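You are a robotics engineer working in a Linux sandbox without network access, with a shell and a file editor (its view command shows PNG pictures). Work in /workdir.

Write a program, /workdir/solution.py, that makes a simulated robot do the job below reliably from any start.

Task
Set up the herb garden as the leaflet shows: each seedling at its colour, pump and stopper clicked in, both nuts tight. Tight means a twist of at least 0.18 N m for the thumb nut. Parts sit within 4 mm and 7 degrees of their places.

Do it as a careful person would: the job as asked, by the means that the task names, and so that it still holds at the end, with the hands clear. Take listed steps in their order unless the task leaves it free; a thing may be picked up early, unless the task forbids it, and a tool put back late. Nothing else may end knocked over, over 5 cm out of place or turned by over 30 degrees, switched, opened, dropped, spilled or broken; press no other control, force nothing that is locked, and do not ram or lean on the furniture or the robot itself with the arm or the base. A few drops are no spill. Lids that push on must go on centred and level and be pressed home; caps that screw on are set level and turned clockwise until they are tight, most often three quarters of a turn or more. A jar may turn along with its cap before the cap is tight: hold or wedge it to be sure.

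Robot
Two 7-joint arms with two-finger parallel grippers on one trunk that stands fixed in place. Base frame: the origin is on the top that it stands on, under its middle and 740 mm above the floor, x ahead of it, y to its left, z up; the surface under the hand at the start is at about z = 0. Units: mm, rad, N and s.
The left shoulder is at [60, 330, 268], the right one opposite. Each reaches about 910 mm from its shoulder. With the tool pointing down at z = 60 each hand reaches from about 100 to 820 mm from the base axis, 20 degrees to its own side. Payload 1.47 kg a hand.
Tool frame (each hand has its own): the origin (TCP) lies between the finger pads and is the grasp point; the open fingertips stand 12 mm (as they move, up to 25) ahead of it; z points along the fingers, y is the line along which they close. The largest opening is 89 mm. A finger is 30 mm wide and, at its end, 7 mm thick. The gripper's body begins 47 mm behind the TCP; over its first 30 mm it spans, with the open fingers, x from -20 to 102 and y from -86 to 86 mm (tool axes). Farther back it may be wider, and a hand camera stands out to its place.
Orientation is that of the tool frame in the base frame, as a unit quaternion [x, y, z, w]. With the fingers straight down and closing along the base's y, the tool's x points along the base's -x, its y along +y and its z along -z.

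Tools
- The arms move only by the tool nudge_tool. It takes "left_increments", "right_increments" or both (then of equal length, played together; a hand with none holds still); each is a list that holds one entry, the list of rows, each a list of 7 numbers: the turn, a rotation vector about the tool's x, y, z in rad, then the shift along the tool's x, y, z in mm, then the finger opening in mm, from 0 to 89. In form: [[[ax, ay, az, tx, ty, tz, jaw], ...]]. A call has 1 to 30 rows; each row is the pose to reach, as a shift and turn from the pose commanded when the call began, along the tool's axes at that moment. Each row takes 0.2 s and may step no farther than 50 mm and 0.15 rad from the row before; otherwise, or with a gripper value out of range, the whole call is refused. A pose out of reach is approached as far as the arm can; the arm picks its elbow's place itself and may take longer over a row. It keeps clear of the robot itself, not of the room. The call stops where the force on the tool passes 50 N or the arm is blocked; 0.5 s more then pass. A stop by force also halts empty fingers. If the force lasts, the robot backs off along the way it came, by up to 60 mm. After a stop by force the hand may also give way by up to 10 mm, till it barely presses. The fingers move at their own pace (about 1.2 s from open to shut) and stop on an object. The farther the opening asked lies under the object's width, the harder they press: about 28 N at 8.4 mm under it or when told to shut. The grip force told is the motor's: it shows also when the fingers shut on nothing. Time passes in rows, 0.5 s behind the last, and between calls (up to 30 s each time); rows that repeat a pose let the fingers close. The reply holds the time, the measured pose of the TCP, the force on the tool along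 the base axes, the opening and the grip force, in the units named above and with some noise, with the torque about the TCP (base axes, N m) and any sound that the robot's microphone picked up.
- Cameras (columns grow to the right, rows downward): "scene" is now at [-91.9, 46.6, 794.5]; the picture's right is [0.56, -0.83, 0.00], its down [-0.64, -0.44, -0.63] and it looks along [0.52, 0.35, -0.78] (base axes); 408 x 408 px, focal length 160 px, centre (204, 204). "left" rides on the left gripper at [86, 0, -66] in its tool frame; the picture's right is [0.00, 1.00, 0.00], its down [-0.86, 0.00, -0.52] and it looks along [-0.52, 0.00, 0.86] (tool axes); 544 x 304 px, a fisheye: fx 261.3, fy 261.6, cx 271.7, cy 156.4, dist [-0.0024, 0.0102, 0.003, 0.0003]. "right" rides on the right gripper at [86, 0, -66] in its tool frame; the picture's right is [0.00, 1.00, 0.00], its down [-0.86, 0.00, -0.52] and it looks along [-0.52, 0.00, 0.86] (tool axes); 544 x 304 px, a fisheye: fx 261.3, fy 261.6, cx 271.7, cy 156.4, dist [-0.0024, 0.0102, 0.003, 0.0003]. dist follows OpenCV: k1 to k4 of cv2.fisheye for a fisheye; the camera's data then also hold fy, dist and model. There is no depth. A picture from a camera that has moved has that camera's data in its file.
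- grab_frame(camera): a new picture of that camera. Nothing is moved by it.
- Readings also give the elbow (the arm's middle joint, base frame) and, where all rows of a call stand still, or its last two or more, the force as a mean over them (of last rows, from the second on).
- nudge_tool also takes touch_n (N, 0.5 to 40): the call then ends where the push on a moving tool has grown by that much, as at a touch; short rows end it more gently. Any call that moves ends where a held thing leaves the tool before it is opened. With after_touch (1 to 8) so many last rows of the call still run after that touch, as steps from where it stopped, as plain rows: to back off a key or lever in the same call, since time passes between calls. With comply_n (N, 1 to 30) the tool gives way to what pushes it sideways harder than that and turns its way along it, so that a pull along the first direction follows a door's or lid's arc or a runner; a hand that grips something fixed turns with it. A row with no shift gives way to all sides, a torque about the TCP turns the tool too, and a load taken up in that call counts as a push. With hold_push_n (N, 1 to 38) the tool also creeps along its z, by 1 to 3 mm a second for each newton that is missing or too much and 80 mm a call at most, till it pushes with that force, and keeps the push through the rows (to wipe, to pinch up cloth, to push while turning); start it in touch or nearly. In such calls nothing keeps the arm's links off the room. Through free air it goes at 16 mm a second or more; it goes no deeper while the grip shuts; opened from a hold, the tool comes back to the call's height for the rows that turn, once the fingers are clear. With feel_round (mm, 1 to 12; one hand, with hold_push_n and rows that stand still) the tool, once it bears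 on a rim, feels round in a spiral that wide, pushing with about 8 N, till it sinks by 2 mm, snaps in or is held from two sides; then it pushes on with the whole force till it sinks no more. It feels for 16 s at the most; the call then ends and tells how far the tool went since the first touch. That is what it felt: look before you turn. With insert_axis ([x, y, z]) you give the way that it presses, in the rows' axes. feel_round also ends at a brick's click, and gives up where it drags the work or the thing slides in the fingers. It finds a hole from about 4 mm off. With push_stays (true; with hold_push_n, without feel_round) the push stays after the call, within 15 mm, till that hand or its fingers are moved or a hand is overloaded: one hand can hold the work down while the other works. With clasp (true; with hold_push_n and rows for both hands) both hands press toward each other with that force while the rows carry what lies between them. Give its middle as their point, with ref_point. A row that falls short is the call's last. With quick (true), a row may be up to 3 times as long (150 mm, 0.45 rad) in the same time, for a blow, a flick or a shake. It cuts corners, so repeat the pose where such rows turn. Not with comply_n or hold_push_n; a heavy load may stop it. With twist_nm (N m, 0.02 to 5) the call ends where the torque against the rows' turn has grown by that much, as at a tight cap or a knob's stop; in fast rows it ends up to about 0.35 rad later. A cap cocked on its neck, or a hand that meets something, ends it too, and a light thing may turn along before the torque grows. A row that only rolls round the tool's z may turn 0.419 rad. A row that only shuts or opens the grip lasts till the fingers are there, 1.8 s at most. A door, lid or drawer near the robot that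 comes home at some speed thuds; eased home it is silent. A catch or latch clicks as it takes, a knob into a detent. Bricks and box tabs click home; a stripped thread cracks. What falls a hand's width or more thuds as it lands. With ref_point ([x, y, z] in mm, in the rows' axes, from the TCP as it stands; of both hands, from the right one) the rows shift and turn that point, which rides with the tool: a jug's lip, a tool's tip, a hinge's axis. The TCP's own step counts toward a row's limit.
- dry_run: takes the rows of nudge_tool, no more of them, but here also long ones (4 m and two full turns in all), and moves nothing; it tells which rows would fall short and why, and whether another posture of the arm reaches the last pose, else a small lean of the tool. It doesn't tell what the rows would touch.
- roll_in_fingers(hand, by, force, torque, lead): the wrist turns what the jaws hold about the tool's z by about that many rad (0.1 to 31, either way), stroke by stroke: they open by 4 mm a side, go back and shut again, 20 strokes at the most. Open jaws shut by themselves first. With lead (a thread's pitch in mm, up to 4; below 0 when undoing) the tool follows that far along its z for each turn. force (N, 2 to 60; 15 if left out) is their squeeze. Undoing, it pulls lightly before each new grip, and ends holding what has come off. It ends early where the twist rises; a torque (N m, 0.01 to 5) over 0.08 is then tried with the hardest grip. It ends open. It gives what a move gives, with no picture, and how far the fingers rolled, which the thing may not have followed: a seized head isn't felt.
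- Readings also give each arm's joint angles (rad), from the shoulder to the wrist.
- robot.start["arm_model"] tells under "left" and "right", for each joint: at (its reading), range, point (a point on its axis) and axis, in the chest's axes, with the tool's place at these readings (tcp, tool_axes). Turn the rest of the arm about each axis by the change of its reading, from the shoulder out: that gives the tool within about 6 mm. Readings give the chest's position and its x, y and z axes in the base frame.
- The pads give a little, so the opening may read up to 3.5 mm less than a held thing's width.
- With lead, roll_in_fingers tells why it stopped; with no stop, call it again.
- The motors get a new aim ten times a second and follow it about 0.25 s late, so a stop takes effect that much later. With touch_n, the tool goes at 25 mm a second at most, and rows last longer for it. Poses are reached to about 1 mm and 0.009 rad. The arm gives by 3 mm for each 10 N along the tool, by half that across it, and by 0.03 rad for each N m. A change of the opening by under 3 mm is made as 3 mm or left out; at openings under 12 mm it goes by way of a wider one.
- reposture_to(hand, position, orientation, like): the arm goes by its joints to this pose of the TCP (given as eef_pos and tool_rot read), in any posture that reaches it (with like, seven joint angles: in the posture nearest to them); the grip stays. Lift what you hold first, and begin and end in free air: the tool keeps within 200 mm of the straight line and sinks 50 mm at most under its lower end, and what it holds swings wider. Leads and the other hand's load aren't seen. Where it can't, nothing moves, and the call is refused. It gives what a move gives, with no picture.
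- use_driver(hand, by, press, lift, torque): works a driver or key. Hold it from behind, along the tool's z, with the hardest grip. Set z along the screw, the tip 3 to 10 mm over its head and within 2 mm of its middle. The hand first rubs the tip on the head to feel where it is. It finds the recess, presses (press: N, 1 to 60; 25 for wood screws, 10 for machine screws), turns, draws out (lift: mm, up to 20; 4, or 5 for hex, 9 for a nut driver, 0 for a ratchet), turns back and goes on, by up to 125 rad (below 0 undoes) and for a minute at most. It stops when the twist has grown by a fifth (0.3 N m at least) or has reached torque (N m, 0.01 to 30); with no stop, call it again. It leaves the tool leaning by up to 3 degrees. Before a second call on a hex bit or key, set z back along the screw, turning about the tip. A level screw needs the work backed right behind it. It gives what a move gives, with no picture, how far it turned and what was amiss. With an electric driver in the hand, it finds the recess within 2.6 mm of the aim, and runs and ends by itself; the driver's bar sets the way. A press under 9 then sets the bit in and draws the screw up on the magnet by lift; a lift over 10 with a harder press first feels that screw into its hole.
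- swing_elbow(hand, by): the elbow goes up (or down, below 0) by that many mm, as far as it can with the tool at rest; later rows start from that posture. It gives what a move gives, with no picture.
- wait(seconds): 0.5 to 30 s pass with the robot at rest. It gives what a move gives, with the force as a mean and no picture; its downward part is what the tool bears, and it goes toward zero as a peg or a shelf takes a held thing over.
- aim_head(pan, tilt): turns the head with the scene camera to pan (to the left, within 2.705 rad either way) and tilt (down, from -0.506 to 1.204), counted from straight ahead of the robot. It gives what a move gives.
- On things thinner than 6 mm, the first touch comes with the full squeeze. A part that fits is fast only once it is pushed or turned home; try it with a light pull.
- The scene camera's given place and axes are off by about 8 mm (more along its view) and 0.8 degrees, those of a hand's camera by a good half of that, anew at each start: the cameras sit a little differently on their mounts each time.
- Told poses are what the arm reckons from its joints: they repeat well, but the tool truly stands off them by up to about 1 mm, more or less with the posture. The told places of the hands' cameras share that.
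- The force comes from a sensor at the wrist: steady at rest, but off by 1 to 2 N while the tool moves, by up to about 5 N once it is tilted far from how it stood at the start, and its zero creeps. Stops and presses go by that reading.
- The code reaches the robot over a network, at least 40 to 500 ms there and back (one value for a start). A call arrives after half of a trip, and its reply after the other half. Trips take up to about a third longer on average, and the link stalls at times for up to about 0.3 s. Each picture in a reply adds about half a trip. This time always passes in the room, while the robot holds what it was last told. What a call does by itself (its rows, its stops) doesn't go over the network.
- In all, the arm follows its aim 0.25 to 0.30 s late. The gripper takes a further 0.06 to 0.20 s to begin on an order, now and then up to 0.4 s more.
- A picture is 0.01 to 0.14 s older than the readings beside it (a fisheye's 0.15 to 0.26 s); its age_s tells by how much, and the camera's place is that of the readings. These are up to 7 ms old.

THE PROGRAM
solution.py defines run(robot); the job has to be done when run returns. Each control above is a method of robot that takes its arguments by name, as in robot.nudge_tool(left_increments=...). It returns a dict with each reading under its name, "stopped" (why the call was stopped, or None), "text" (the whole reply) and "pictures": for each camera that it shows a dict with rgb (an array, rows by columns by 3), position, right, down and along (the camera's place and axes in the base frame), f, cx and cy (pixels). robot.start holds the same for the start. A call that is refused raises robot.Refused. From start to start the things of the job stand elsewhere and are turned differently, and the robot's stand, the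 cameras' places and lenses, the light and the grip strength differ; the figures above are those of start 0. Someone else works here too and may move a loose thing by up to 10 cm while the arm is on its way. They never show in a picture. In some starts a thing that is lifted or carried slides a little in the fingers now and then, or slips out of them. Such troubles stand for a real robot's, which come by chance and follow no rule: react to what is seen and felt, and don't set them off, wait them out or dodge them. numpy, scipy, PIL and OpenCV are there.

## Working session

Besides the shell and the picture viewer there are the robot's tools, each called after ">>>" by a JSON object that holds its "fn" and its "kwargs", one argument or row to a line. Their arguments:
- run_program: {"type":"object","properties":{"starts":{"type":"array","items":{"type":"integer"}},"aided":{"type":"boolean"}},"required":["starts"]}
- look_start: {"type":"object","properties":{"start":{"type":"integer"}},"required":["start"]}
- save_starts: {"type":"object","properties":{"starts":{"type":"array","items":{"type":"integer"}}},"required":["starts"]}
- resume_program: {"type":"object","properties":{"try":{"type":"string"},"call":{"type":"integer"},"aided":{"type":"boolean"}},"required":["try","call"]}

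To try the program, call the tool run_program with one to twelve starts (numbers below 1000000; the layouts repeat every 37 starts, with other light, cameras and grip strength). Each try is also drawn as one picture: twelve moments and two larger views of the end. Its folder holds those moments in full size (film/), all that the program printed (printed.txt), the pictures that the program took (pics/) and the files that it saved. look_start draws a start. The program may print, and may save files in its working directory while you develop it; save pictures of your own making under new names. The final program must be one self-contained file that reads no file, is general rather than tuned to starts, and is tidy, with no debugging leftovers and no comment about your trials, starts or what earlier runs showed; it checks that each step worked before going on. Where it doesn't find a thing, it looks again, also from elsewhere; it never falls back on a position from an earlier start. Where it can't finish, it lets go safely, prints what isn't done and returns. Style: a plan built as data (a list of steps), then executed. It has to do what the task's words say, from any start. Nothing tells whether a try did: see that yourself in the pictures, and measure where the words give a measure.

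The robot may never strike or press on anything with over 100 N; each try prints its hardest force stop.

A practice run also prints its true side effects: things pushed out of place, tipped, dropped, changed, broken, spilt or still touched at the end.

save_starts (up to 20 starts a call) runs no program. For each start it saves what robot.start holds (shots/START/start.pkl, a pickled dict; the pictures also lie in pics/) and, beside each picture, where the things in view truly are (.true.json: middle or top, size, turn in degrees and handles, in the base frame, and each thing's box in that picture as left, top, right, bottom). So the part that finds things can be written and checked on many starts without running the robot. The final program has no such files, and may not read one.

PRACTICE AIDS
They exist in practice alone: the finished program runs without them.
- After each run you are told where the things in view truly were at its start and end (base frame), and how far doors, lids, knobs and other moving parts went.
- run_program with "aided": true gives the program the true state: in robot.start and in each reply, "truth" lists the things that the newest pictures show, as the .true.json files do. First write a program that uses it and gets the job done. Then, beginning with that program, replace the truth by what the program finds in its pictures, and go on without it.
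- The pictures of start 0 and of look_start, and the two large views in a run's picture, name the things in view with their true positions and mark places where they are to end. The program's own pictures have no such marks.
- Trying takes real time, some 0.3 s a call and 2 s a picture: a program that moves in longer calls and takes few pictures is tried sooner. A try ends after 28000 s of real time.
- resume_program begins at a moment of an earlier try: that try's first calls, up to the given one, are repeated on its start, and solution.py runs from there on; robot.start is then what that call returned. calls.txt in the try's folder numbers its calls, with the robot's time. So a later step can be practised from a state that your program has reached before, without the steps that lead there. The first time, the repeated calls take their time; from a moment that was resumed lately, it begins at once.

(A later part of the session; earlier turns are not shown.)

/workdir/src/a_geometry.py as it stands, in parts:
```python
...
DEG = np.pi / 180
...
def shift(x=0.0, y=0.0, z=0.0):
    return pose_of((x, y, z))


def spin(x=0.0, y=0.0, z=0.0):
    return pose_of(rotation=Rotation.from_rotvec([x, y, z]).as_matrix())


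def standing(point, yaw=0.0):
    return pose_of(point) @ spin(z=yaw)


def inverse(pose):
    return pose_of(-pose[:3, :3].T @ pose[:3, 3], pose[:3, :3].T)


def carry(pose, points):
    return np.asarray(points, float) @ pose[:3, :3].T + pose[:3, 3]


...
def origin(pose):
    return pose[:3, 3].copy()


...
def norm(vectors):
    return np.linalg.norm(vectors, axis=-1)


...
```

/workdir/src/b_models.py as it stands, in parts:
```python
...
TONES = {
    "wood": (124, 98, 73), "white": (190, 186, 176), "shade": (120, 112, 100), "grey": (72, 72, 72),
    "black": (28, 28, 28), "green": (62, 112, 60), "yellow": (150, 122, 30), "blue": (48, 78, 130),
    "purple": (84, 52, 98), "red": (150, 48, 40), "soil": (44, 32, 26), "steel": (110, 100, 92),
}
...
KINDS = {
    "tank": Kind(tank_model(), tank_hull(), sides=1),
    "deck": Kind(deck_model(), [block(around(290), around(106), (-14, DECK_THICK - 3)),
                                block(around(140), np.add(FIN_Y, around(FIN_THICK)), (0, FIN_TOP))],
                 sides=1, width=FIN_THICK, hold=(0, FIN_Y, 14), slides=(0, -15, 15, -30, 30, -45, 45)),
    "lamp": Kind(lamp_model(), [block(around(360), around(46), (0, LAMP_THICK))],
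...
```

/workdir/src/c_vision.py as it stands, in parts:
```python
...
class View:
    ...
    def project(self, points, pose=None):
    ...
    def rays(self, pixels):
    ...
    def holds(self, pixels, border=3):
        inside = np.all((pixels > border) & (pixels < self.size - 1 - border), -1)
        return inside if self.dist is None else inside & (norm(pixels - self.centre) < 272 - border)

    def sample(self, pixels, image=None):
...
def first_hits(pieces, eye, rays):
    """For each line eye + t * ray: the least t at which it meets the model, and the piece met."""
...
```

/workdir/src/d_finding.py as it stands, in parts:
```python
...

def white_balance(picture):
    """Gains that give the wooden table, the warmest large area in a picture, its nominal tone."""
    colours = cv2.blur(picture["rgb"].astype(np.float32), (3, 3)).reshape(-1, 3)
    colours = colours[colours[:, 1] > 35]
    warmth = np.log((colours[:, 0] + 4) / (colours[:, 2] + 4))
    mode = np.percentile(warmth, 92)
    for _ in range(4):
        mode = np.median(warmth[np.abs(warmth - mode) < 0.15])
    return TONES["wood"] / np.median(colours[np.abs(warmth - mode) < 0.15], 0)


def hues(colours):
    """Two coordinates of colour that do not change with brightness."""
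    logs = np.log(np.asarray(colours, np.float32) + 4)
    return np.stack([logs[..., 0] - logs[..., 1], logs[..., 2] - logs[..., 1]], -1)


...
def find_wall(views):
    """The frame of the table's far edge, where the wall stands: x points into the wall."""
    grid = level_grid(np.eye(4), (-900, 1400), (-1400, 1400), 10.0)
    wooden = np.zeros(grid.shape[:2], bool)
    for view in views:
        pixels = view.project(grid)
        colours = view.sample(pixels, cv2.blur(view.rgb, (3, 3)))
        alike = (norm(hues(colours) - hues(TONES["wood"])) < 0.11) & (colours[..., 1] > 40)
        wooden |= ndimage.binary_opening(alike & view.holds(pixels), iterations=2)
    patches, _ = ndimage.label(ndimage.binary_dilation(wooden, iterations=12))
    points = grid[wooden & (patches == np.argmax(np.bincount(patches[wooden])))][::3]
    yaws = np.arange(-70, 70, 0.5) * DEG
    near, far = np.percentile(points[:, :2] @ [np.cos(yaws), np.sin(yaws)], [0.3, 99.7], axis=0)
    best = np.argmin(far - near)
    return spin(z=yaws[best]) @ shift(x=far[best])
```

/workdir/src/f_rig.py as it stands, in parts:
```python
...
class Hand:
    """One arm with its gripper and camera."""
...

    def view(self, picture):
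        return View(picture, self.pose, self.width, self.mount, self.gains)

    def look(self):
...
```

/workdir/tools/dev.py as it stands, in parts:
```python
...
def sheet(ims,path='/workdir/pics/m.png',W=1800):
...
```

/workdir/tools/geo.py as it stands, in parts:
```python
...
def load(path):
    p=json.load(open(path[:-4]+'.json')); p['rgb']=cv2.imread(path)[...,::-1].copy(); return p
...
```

```bash
cd /workdir && cat >> tools/dev.py <<'EOF'
def loadlog(run):
    log=pickle.load(open(f'/workdir/runs/{run}/log.pkl','rb'))
    for n,kw,r in log:
        for p in r['pictures'].values(): p['rgb']=cv2.imdecode(np.frombuffer(p['rgb'],np.uint8),1)
    return log
def logviews(log):
    link=type('L',(),{})(); link.readings=dict(log[0][2]); hands={s:Hand(link,s) for s in('left','right')}; out=[]
    for i,(n,kw,r) in enumerate(log):
        link.readings.update(r)
        if n=='grab_frame' and kw['camera'] in hands:
            v=hands[kw['camera']].view(r['pictures'][kw['camera']]); v.side=kw['camera']; v.call=i; v.readings=dict(link.readings); out.append(v)
    return out
def show(v,gamma=.75): return (255*(np.clip(v.rgb,0,255)/255)**gamma).astype(np.uint8)[...,::-1].copy()
EOF
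cat > /tmp/t10.py <<'EOF'
exec(open('/workdir/tools/dev.py').read())
log=loadlog('013_start34'); print([r[k] for n,kw,r in log for k in r if 'out of reach' in k])
ims=[show(v) for v in logviews(loadlog('013_start23'))]+[show(v) for v in logviews(log)]+[log[-1][2]['pictures']['scene']['rgb'][50:354,:,::-1]]
sheet(ims,W=1640)
EOF
python3 /tmp/t10.py
```

```text
["row 6 (row 6: the arm would meet the robot's body; short by 6.0 mm and 0.052 rad)"]
```

View /workdir/pics/m.png

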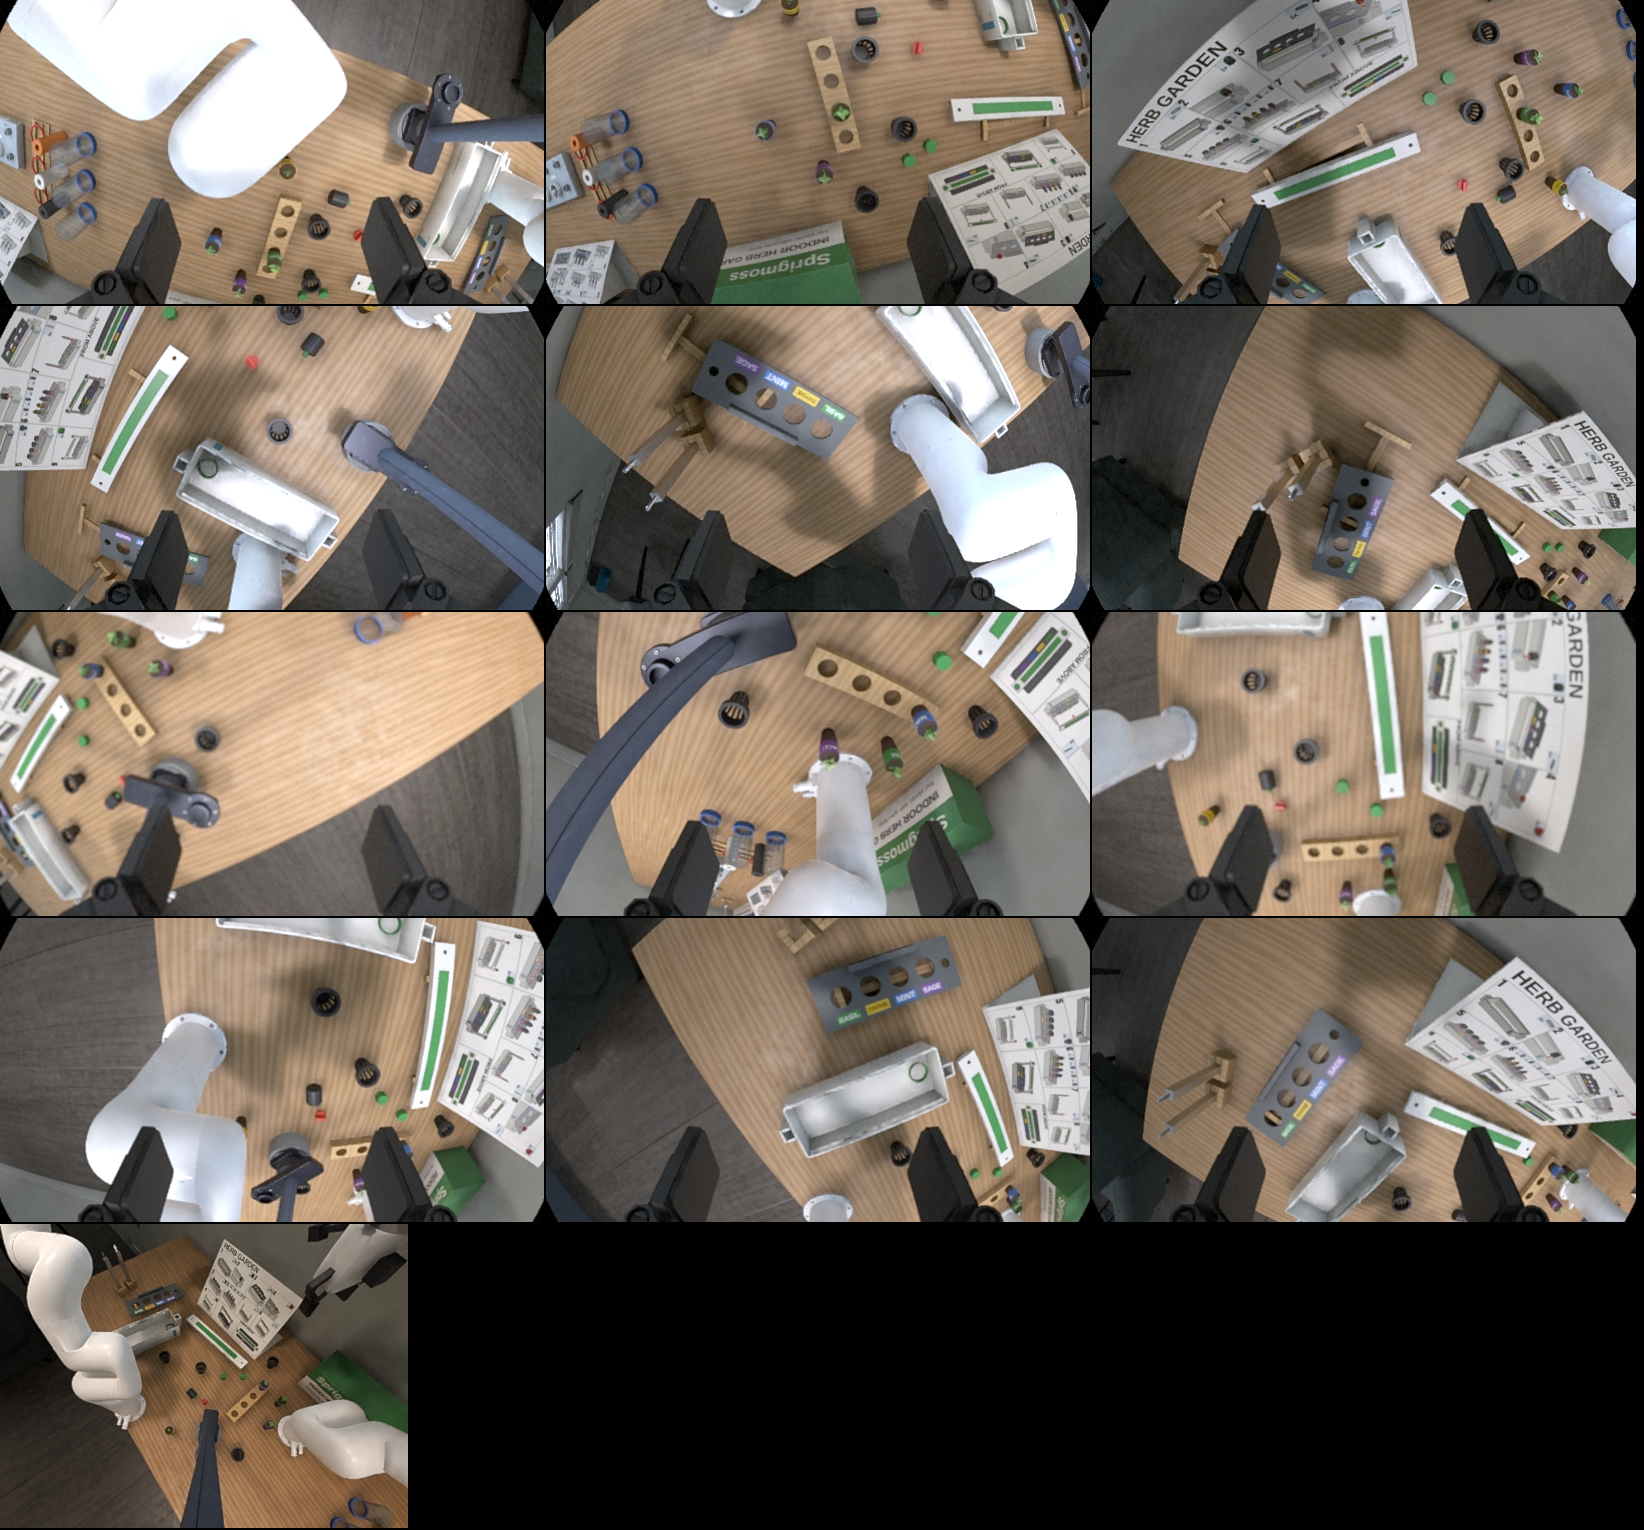

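```bash
cd /workdir && python3 - <<'EOF'
s=open('src/d_finding.py').read()
a=s.index('def white_balance'); b=s.index('def hues')
s=s[:a]+'''def white_balance(picture, before=None):
    """Gains that give the wooden table its nominal tone.

    The table is the warmest large area of a picture, or the area that the gains before would suit.
    """
    colours = cv2.blur(picture["rgb"].astype(np.float32), (3, 3)).reshape(-1, 3)
    colours = colours[colours[:, 1] > 25]
    warmth = np.log((colours[:, 0] + 1) / (colours[:, 2] + 1))
    mode = np.percentile(warmth, 92) if before is None else np.log(before[2] / before[0] * WOOD[0] / WOOD[2])
    for _ in range(4):
        wood = np.abs(warmth - mode) < 0.15
        if wood.sum() < 3000:
            return np.ones(3) if before is None else before
        mode = np.median(warmth[wood])
    return WOOD / np.median(colours[wood], 0)


'''+s[b:]
s=s.replace('hues(TONES["wood"])','hues(WOOD)')
open('src/d_finding.py','w').write(s)
s=open('src/b_models.py').read()
s=s.replace('\nHERBS =','WOOD = np.array(TONES["wood"], float)\n\nHERBS =',1)
open('src/b_models.py','w').write(s)
s=open('src/f_rig.py').read()
s=s.replace("    def view(self, picture):\n","    def view(self, picture):\n        self.gains = white_balance(picture, self.gains)\n")
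open('src/f_rig.py','w').write(s)
EOF
cat >> tools/dev.py <<'EOF'
NAMES={'tank':'tank','planting deck':'deck','grow lamp':'lamp','post':'post','pump':'pump','stopper':'stopper','basket':'basket','nut':'nut','basil':'basil','thyme':'thyme','mint':'mint','sage':'sage'}
def truths(k):
    T_={}
    for f in glob.glob(f'/workdir/shots/{k%37}/pics/*.true.json'):
        j=json.load(open(f))
        for t in (j if isinstance(j,list) else j.get('things',[])): T_[t['name'],tuple(t['centre'])]=t
    out=[]
    for t in T_.values():
        for a,b in NAMES.items():
            if a in t['name']:
                c=np.array(t['centre']); P=standing(c,t['yaw']*DEG); h=KINDS[b].height
                if b=='pump' and t['tilt']>45: P=P@spin(y=-np.pi/2)
                out.append((b,P@shift(z=-h/2),t))
    return out
EOF
cat > /tmp/t11.py <<'EOF'
exec(open('/workdir/tools/dev.py').read())
from collections import defaultdict
acc=defaultdict(list)
for k in (0,6,17,23,34,35):
    vs=logviews(loadlog(f'013_start{k}'))
    for v in vs:
        for name,P,t in truths(k):
            K=KINDS[name]; c=carry(P,(0,0,K.height/2)); px=v.project(c)
            if not v.holds(px,30) or px[1]>200 or norm(px-v.centre)>200 or t['tilt'] not in(0,90): continue
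            r=100 if name in('deck','lamp','tank','post') else 22
            g=np.stack(np.meshgrid(np.arange(-r,r),np.arange(-r,r)),-1)+px.round()
            _,w=first_hits(K.model,carry(inverse(P),origin(v.pose)),v.rays(g.reshape(-1,2))@P[:3,:3]); tones=np.array([p.tone for p in K.model]+[None])[w].reshape(2*r,2*r)
            for tone in set(tones.ravel())-{None}:
                m=ndimage.binary_erosion(tones==tone,iterations=1)&v.holds(g)
                if m.sum()>5: acc[name,tone].append(np.median(v.sample(g[m]),0))
for key,c in sorted(acc.items()):
    c=np.array(c); h=hues(c); print(key,len(c),np.median(c,0).round(),'hue',np.median(h,0),np.percentile(h,[10,90],axis=0).T.ravel(),'G',np.percentile(c[:,1],[10,90]).round())
print(hues(WOOD))
EOF
python3 /tmp/t11.py
```

```text
('basil', 'green') 11 [47. 57. 30.] hue [-0.2  -0.56] [-0.33  0.06 -0.63 -0.33] G [45. 64.]
('basil', 'soil') 9 [34. 28. 15.] hue [ 0.24 -0.46] [-0.24  0.3  -0.75 -0.29] G [21. 53.]
('basket', 'black') 38 [41. 36. 32.] hue [ 0.09 -0.07] [ 0.03  0.15 -0.13 -0.01] G [18. 54.]
('deck', 'blue') 8 [118. 134. 191.] hue [-0.13  0.32] [-0.24 -0.09  0.23  0.44] G [109. 190.]
('deck', 'green') 8 [108. 137. 111.] hue [-0.27 -0.23] [-0.4  -0.19 -0.33 -0.14] G [ 86. 213.]
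('deck', 'grey') 8 [91. 94. 99.] hue [-0.03  0.05] [-0.05 -0.01  0.02  0.06] G [ 62. 105.]
('deck', 'purple') 8 [137. 122. 167.] hue [0.13 0.32] [0.12 0.21 0.27 0.46] G [ 98. 141.]
('deck', 'yellow') 8 [172. 148.  71.] hue [ 0.15 -0.7 ] [ 0.12  0.16 -0.86 -0.45] G [ 94. 195.]
('lamp', 'black') 4 [137. 137. 136.] hue [ 0.   -0.03] [-0.01  0.01 -0.04  0.01] G [ 97. 178.]
('lamp', 'green') 8 [ 66. 125.  74.] hue [-0.58 -0.47] [-0.75 -0.4  -0.58 -0.39] G [108. 143.]
('lamp', 'shade') 4 [127. 115. 110.] hue [ 0.07 -0.04] [ 0.03  0.15 -0.11 -0.  ] G [ 87. 172.]
('lamp', 'white') 8 [190. 192. 188.] hue [-0.01 -0.  ] [-0.02 -0.01 -0.03  0.03] G [175. 216.]
('mint', 'blue') 11 [49. 54. 66.] hue [-0.02  0.27] [-0.11  0.07 -0.07  0.34] G [40. 57.]
('mint', 'soil') 10 [33. 28. 26.] hue [ 0.27 -0.15] [-0.07  0.34 -0.36  0.22] G [19. 48.]
('nut', 'green') 28 [ 62. 112.  66.] hue [-0.49 -0.47] [-0.63 -0.24 -0.56 -0.33] G [ 92. 137.]
('post', 'steel') 18 [93. 75. 57.] hue [ 0.2  -0.28] [ 0.16  0.23 -0.36 -0.17] G [67. 86.]
('post', 'white') 18 [113. 107. 106.] hue [ 0.07 -0.04] [-0.02  0.19 -0.23  0.06] G [ 86. 131.]
('pump', 'black') 13 [42. 39. 40.] hue [0.03 0.02] [-0.    0.1  -0.05  0.06] G [32. 58.]
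('pump', 'green') 8 [46. 59. 45.] hue [-0.24 -0.41] [-0.45  0.11 -0.55 -0.18] G [33. 96.]
('sage', 'purple') 10 [61. 43. 53.] hue [0.29 0.19] [0.24 0.39 0.04 0.41] G [39. 48.]
('sage', 'soil') 9 [50. 31. 46.] hue [ 0.39 -0.23] [ 0.17  0.45 -0.31  0.4 ] G [19. 94.]
('stopper', 'red') 3 [133.  53.  41.] hue [ 0.87 -0.24] [ 0.61  0.99 -0.32 -0.1 ] G [39. 86.]
('tank', 'green') 7 [146. 150. 145.] hue [-0.05 -0.03] [-0.15 -0.03 -0.18  0.01] G [ 72. 193.]
('tank', 'shade') 7 [128. 133. 131.] hue [-0.01  0.01] [-0.04  0.02 -0.01  0.06] G [107. 172.]
('tank', 'white') 7 [187. 189. 193.] hue [-0.01  0.02] [-0.03 -0.    0.01  0.04] G [137. 257.]
('thyme', 'soil') 4 [95. 71. 15.] hue [ 0.3  -1.12] [ 0.29  0.32 -1.48 -0.57] G [39. 80.]
('thyme', 'yellow') 6 [93. 74. 39.] hue [ 0.23 -0.58] [ 0.13  0.26 -0.9  -0.35] G [57. 86.]
[ 0.23 -0.28]
```

```bash
cd /workdir && ls -la . src tools dev && wc -l src/*.py && cat src/a_geometry.py src/b_models.py
```

```text
.:
total 80
drwxr-xr-x  9 agent agent  4096 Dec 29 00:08 .
drwxr-xr-x 22 root  root   4096 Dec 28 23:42 ..
drwxr-xr-x  2 agent agent  4096 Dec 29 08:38 dev
drwxr-xr-x  2 agent agent  4096 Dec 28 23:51 pics
drwxr-xr-x 17 agent agent  4096 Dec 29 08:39 runs
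drwxr-xr-x 39 agent agent  4096 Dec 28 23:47 shots
-rw-r--r--  1 agent agent 44893 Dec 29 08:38 solution.py
drwxr-xr-x  2 agent agent  4096 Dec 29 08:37 src
drwxr-xr-x  3 agent agent  4096 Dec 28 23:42 start0
drwxr-xr-x  2 agent agent  4096 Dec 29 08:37 tools

dev:
total 15560
drwxr-xr-x 2 agent agent     4096 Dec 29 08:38 .
drwxr-xr-x 9 agent agent     4096 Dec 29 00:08 ..
-rw-r--r-- 1 agent agent     1540 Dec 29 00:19 arm3.py
-rw-r--r-- 1 agent agent     2311 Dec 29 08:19 base0.py
-rw-r--r-- 1 agent agent     4041 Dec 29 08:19 exp1.py
-rw-r--r-- 1 agent agent     1668 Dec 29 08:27 exp2.py
-rw-r--r-- 1 agent agent      822 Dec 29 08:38 exp3.py
-rw-r--r-- 1 agent agent     4750 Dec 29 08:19 kin0.py
-rw-r--r-- 1 agent agent     1035 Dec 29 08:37 record.py
-rw-r--r-- 1 agent agent 15890603 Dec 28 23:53 views006.pkl

src:
total 64
drwxr-xr-x 2 agent agent 4096 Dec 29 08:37 .
drwxr-xr-x 9 agent agent 4096 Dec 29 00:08 ..
-rw-r--r-- 1 agent agent 6754 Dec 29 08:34 a_geometry.py
-rw-r--r-- 1 agent agent 8215 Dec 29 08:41 b_models.py
-rw-r--r-- 1 agent agent 9646 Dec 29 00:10 c_vision.py
-rw-r--r-- 1 agent agent 2158 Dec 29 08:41 d_finding.py
-rw-r--r-- 1 agent agent 5536 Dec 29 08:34 e_arms.py
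-rw-r--r-- 1 agent agent 7510 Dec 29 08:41 f_rig.py
-rw-r--r-- 1 agent agent 3517 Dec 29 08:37 g_bench.py

tools:
total 36
drwxr-xr-x 2 agent agent 4096 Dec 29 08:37 .
drwxr-xr-x 9 agent agent 4096 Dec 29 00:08 ..
-rw-r--r-- 1 agent agent 2160 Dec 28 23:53 ba.py
-rw-r--r-- 1 agent agent  216 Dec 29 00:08 build.py
-rw-r--r-- 1 agent agent 3524 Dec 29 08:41 dev.py
-rw-r--r-- 1 agent agent 1248 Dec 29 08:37 fake.py
-rw-r--r-- 1 agent agent 2392 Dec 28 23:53 geo.py
-rw-r--r-- 1 agent agent  610 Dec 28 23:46 lay.py
-rw-r--r-- 1 agent agent  697 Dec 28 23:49 mont.py
  182 src/a_geometry.py
  164 src/b_models.py
  189 src/c_vision.py
   45 src/d_finding.py
  103 src/e_arms.py
  162 src/f_rig.py
   64 src/g_bench.py
  909 total
"""Assembles the indoor herb garden in the order of its leaflet.

The hand cameras find every part by matching a model of it to their pictures.
Each part is picked up, checked in the fingers, set in its place and checked again.
Lengths are in mm, angles in rad and forces in N; a pose is a 4 x 4 matrix.
"""
import copy
import functools
from dataclasses import dataclass, field

import cv2
import numpy as np
from scipy import ndimage
from scipy.spatial.transform import Rotation

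DEG = np.pi / 180
UP = np.array([0.0, 0.0, 1.0])


# ---------------------------------------------------------------- geometry

def pose_of(point=(0, 0, 0), rotation=None):
    pose = np.eye(4)
    pose[:3, 3] = point
    if rotation is not None:
        pose[:3, :3] = rotation
    return pose


def shift(x=0.0, y=0.0, z=0.0):
    return pose_of((x, y, z))


def spin(x=0.0, y=0.0, z=0.0):
    return pose_of(rotation=Rotation.from_rotvec([x, y, z]).as_matrix())


def standing(point, yaw=0.0):
    return pose_of(point) @ spin(z=yaw)


def inverse(pose):
    return pose_of(-pose[:3, :3].T @ pose[:3, 3], pose[:3, :3].T)


def carry(pose, points):
    return np.asarray(points, float) @ pose[:3, :3].T + pose[:3, 3]


def raised(pose, height):
    return shift(z=height) @ pose


def origin(pose):
    return pose[:3, 3].copy()


def heading(pose):
    return np.arctan2(pose[1, 0], pose[0, 0])


def lean(pose):
    return np.arccos(np.clip(pose[2, 2], -1, 1))


def turn_between(a, b):
    """The rotation vector from pose a to pose b, in a's axes."""
    return Rotation.from_matrix(a[:3, :3].T @ b[:3, :3]).as_rotvec()


def displaced(pose, step):
    """The pose after a shift step[:3] and a turn step[3:] in its own axes."""
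    return pose @ pose_of(step[:3], Rotation.from_rotvec(step[3:6]).as_matrix())


def norm(vectors):
    return np.linalg.norm(vectors, axis=-1)


def unit(vectors):
    return vectors / np.maximum(norm(vectors), 1e-9)[..., None]


def wrap(angle):
    return (angle + np.pi) % (2 * np.pi) - np.pi


def tool_down(point, yaw, pitch=0.0):
    """A tool pose whose camera faces along yaw; pitch swings the fingers the same way."""
    return standing(point, yaw) @ spin(y=np.pi - pitch)


class Piece:
    """A convex prism or cone: the unit from which models, obstacles and the gripper are made.

    tone names its colour; a hollow piece is an opening in the solid piece listed before it.
    """

    def __init__(self, outline, low, high, tone=None, taper=1.0, hollow=False, drawn=True, pose=None):
        outline = np.asarray(outline, float)
        middle, count = outline.mean(0), len(outline)
        bottom = np.c_[middle + (outline - middle) * taper, np.full(count, low)]
        top = np.c_[outline, np.full(count, high)]
        if pose is not None:
            bottom, top = carry(pose, bottom), carry(pose, top)
        after = np.roll(np.arange(count), -1)
        axis = UP if pose is None else pose[:3, 2]
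        self.normals = np.vstack([unit(np.cross(top[after] - top, top - bottom)), -axis, axis])
        self.offsets = np.sum(self.normals * np.vstack([top, bottom[0], top[0]]), 1)
        sides = np.arange(count)
        self.starts = np.vstack([top, bottom[after], bottom[after]])
        self.ends = np.vstack([top[after], bottom, top[after]])
        self.faces = np.vstack([np.c_[np.full(count, count + 1), sides],
                                np.c_[np.full(count, count), sides], np.c_[sides, after]])
        self.corners = np.vstack([bottom, top])
        self.tone, self.hollow, self.drawn, self.count = tone, hollow, drawn and tone is not None, count

    def placed(self, pose):
        moved = copy.copy(self)
        moved.normals = self.normals @ pose[:3, :3].T
        moved.offsets = self.offsets + moved.normals @ pose[:3, 3]
        moved.starts, moved.ends, moved.corners = (carry(pose, p) for p in (self.starts, self.ends, self.corners))
        return moved

    def distance(self, points):
        """A lower bound on the distance of points from the piece, negative inside."""
        return (points @ self.normals.T - self.offsets).max(-1)

    def crossing(self, eye, rays):
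        """Where the lines eye + t * ray enter and leave the piece."""
        room = self.offsets - self.normals @ eye
        speed = rays @ self.normals.T
        time = room / np.where(np.abs(speed) < 1e-9, 1e-9, speed)
        return np.where(speed < -1e-9, time, -np.inf).max(-1), np.where(speed >= -1e-9, time, np.inf).min(-1)

    def outline(self, eye, spacing):
        """Points on the silhouette seen from eye, and the silhouette's direction at each."""
        facing = self.normals @ eye > self.offsets
        if self.hollow:
            facing[:self.count] = ~facing[:self.count]
        first, second = facing[self.faces[:, 0]], facing[self.faces[:, 1]]
        chosen = first != second
        if self.hollow:
            chosen[2 * self.count:] = False
        starts, runs = self.starts[chosen], (self.ends - self.starts)[chosen]
        sense = np.where(first[chosen] != self.hollow, 1.0, -1.0)
        lengths = norm(runs)
        reach = np.cumsum(lengths)
        if not len(reach):
            return np.zeros((0, 3)), np.zeros((0, 3))
        along = np.arange(spacing / 2, reach[-1], spacing)
        index = np.searchsorted(reach, along)
        share = 1 - (reach[index] - along) / lengths[index]
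        return starts[index] + runs[index] * share[:, None], unit(runs[index]) * sense[index, None]


def block(xs, ys, zs, tone=None, corner=0.0, **options):
    (x0, x1), (y0, y1) = sorted(xs), sorted(ys)
    outline = []
    for k, (x, y) in enumerate([(x1 - corner, y1 - corner), (x0 + corner, y1 - corner),
                                (x0 + corner, y0 + corner), (x1 - corner, y0 + corner)]):
        for angle in (k + np.linspace(0, 1, 4 if corner else 1)) * np.pi / 2:
            outline.append((x + corner * np.cos(angle), y + corner * np.sin(angle)))
    return Piece(outline, *sorted(zs), tone, **options)


def cone(radius, zs, tone=None, foot=None, at=(0, 0), **options):
    count = 32 if radius > 8 and tone else 16
    angles = np.arange(count) * 2 * np.pi / count
    outline = np.c_[np.cos(angles), np.sin(angles)] * radius * (1 + 3 / count ** 2) + at
    return Piece(outline, *zs, tone, taper=(foot or radius) / radius, **options)


def around(size):
    return -size / 2, size / 2


def line_of(start, end, step, turn_step):
    """Evenly spaced poses on the straight way from start to end, without start."""
    run, turn = origin(end) - origin(start), turn_between(start, end)
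    count = int(max(1, np.ceil(norm(run) / step), np.ceil(norm(turn) / turn_step)))
    return [shift(*run * k / count) @ start @ spin(*turn * k / count) for k in range(1, count + 1)]
# ---------------------------------------------------------------- the kit

TONES = {
    "wood": (124, 98, 73), "white": (190, 186, 176), "shade": (120, 112, 100), "grey": (72, 72, 72),
    "black": (28, 28, 28), "green": (62, 112, 60), "yellow": (150, 122, 30), "blue": (48, 78, 130),
    "purple": (84, 52, 98), "red": (150, 48, 40), "soil": (44, 32, 26), "steel": (110, 100, 92),
}
WOOD = np.array(TONES["wood"], float)

HERBS = {"basil": "green", "thyme": "yellow", "mint": "blue", "sage": "purple"}
HOLES = {"basil": (-98.0, 2.0), "thyme": (-40.0, 2.0), "mint": (18.0, 2.0), "sage": (76.0, 2.0)}
RING_X, TANK_FLOOR, LEDGE, TANK_RIM = 120.0, 4.0, 58.0, 70.0
SOCKET_X, SOCKET_FLOOR, SOCKET_TOP = 164.0, 6.0, 60.0
DECK_THICK, FIN_Y, FIN_THICK, FIN_TOP, STOPPER_X = 6.0, 41.6, 11.8, 24.0, 122.0
FLANGE, BASKET_RIM, BASKET_TOP, BASKET_FLOOR = 9.75, 40.5, 51.0, 3.0
POST_WIDE, POST_SHOULDER, POST_TOP = 16.0, 190.0, 218.0
LAMP_THICK, NUT_TOP = 16.0, 19.0
ENDS = (-1, 1)


def white_block(xs, ys, height, corner=0.0):
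    """A white block of which only the top's outline is reliable, as its sides lie in shade."""
    return [block(xs, ys, (height - 0.5, height), "white", corner),
            block(xs, ys, (0, height - 0.5), "shade", corner, drawn=False)]


def tank_model():
    inside = around(294), around(108.4)
    pieces = []
    for piece in white_block(around(299.5), around(114.7), TANK_RIM, 7.5):
        pieces += [piece, block(*inside, (TANK_FLOOR, TANK_RIM), corner=5, hollow=True)]
    pieces += [block(*inside, (0, TANK_FLOOR + 0.1), "white", drawn=False),
               cone(21, (TANK_FLOOR, 12.2), "green", at=(RING_X, 0)),
               cone(17.85, (TANK_FLOOR, 12.2), "green", at=(RING_X, 0), hollow=True)]
    for end in ENDS:
        pieces += white_block((end * 150, end * 178), around(28), SOCKET_TOP)
    return pieces


def deck_model():
    plate = (0, DECK_THICK)
    pieces = [block(around(290), around(106), plate, "grey"), cone(9.5, plate, "grey", at=(STOPPER_X, 0), hollow=True)]
    pieces += [cone(20, plate, "grey", at=hole, hollow=True) for hole in HOLES.values()]
    pieces += [block(around(139), np.add(FIN_Y, around(FIN_THICK)), (DECK_THICK, FIN_TOP), "grey")]
    return pieces + [block(np.add(HOLES[herb][0], around(46.3)), (-47.25, -29), (DECK_THICK, DECK_THICK + 0.2), tone)
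                     for herb, tone in HERBS.items()]


def lamp_model():
    top = (LAMP_THICK, LAMP_THICK + 0.1)
    return [*white_block(around(360), around(46), LAMP_THICK), block(around(259), around(22.75), top, "green"),
            *(cone(4, top, "black", at=(end * SOCKET_X, 0)) for end in ENDS)]


def seedling_model(tone):
    return [cone(16.9, (39, 64.5), tone, foot=15.35), cone(15.3, (0, 39), "soil", foot=11), cone(12, (70, 86))]


def tank_hull():
    walls = [block(around(300), (end * 54.2, end * 57.5), (0, TANK_RIM)) for end in ENDS]
    walls += [block((end * 147, end * 150), around(115), (0, TANK_RIM)) for end in ENDS]
    return walls + [block((end * 150, end * 178), around(28), (0, SOCKET_TOP)) for end in ENDS]


@dataclass
class Kind:
    """What a sort of part looks like, the room that it takes and how it is held.

    The fingers close along its y on a width, with their tips at the point hold, which may shift
    along x by the slides. sides counts the turns about z that look alike; 0 stands for round.
    """
    model: list
    hull: list
    count: int = 1
    sides: int = 0
    width: float = 0.0
    hold: tuple = (0.0, 0.0, 0.0)
    slides: tuple = (0.0,)
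    squeeze: float = 10.0

    @property
    def height(self):
        return max(piece.corners[:, 2].max() for piece in self.hull)


KINDS = {
    "tank": Kind(tank_model(), tank_hull(), sides=1),
    "deck": Kind(deck_model(), [block(around(290), around(106), (-14, DECK_THICK - 3)),
                                block(around(140), np.add(FIN_Y, around(FIN_THICK)), (0, FIN_TOP))],
                 sides=1, width=FIN_THICK, hold=(0, FIN_Y, 14), slides=(0, -15, 15, -30, 30, -45, 45)),
    "lamp": Kind(lamp_model(), [block(around(360), around(46), (0, LAMP_THICK))],
                 sides=2, width=46, hold=(0, 0, 2.5), slides=(0, -25, 25)),
    "post": Kind([*white_block(around(POST_WIDE), around(POST_WIDE), POST_SHOULDER)[:1],
                  block(around(POST_WIDE), around(POST_WIDE), (0, POST_SHOULDER - 0.5), "steel"),
                  cone(3, (POST_SHOULDER, POST_TOP))],
                 [block(around(POST_WIDE), around(POST_WIDE), (0, POST_SHOULDER)), cone(3, (POST_SHOULDER, POST_TOP))],
                 count=2, sides=4, width=POST_WIDE, hold=(0, 0, 158)),
    "pump": Kind([cone(17, (0, 36), "black"), cone(4.75, (36, 46), "green")], [cone(17, (0, 36)), cone(5, (36, 46))],
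                 width=34, hold=(0, 0, 18)),
    "stopper": Kind([cone(13, (FLANGE, 12), "red"), block(around(21.75), around(6.75), (12, 26), "red"),
                     cone(8, (0, FLANGE), "red", foot=6)], [cone(13, (0, 12)), block(around(22), around(7), (12, 26))],
                    sides=2, width=6.75, hold=(0, 0, 13.5)),
    "basket": Kind([cone(23.6, (BASKET_RIM, BASKET_TOP), "black"), cone(19.5, (0, BASKET_RIM), "black", foot=14)],
                   [cone(23.6, (BASKET_RIM, BASKET_TOP)), cone(20, (0, BASKET_RIM), foot=14)],
                   count=4, width=47.2, hold=(0, 0, 42.5), squeeze=4),
    "nut": Kind([cone(13.4, (0, NUT_TOP), "green")], [cone(14, (0, NUT_TOP))], count=2, width=27, hold=(0, 0, 3)),
    **{herb: Kind(seedling_model(tone), [cone(17, (0, 64.5), foot=13), cone(15, (64.5, 86))],
                  width=32.5, hold=(0, 0, 51.5), squeeze=3) for herb, tone in HERBS.items()},
}


# ---------------------------------------------------------------- the gripper

CAMERA = pose_of((86, 0, -66)) @ spin(y=-0.5435) @ spin(z=np.pi / 2)


def finger_tips(opening):
    """How far the fingertips stand ahead of the TCP."""
    return 12 + 13 * np.sqrt(max(0.0, 1 - (opening / 89) ** 2))


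def finger_pieces(opening):
    """The fingers as they hide things from the hand's own camera."""
    tip, inner = finger_tips(opening), opening / 2
    pieces = []
    for side in ENDS:
        pieces += [block((-16.5, 16.5), (side * (inner - 0.5), side * (inner + 8.5)), (tip - 22, tip + 1)),
                   block((-17, 17), (side * (inner - 0.5), side * (inner + 14)), (tip - 64, tip - 18)),
                   block((-17, 17), (side * (inner - 2), side * (inner + 24)), (tip - 70, tip - 34))]
    return pieces


def shell(xs, ys, zs, spacing):
    """Points on the surface of a box, as balls of no radius."""
    axes = [np.linspace(low, high, int(np.ceil(abs(high - low) / spacing)) + 1) for low, high in (xs, ys, zs)]
    grid = np.stack(np.meshgrid(*axes, [0.0], indexing="ij"), -1)[..., 0, :]
    outer = np.ones(grid.shape[:3], bool)
    outer[1:-1, 1:-1, 1:-1] = False
    return grid[outer]


def rod(start, end, radius, count):
    return np.c_[np.linspace(start, end, count), np.full(count, radius)]


@functools.cache
def gripper_balls(opening):
    """The gripper's shape as rows of x, y, z and radius in the tool frame."""
    tip, inner = finger_tips(opening), opening / 2
    knuckle = (0, 44 + 0.385 * opening, tip - 67 - 0.145 * opening)
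    half = np.vstack([shell(around(30), (inner, inner + 7.3), (tip - 20, tip), 8),
                      shell(around(30), (inner + 4, inner + 13), (tip - 46, tip - 28), 15),
                      rod((0, inner + 11, tip - 47), knuckle, 9, 5), rod(knuckle, (0, 45, -82), 9, 3)])
    return np.vstack([half, half * (1, -1, 1, 1),
                      shell((-23, 31), around(104), (-75, -47), 15), shell((-34, 36), around(100), (-150, -92), 20),
                      shell((-58, -33), around(32), (-119, -82), 16), shell((80, 111), around(28), (-96, -65), 15),
                      rod((38, 0, -120), (85, 0, -88), 9, 4), rod((0, 0, -170), (0, 0, -250), 46, 3)])


def part_balls(kind):
    """Points on the edges of a part's hull, for checking its way while it is carried."""
    points = [np.linspace(a, b, int(norm(b - a) / 25) + 2) for piece in kind.hull
              for a, b in zip(piece.starts, piece.ends) if piece.count == 4 or norm(b - a) > 9]
    return np.pad(np.vstack(points), ((0, 0), (0, 1)))
```

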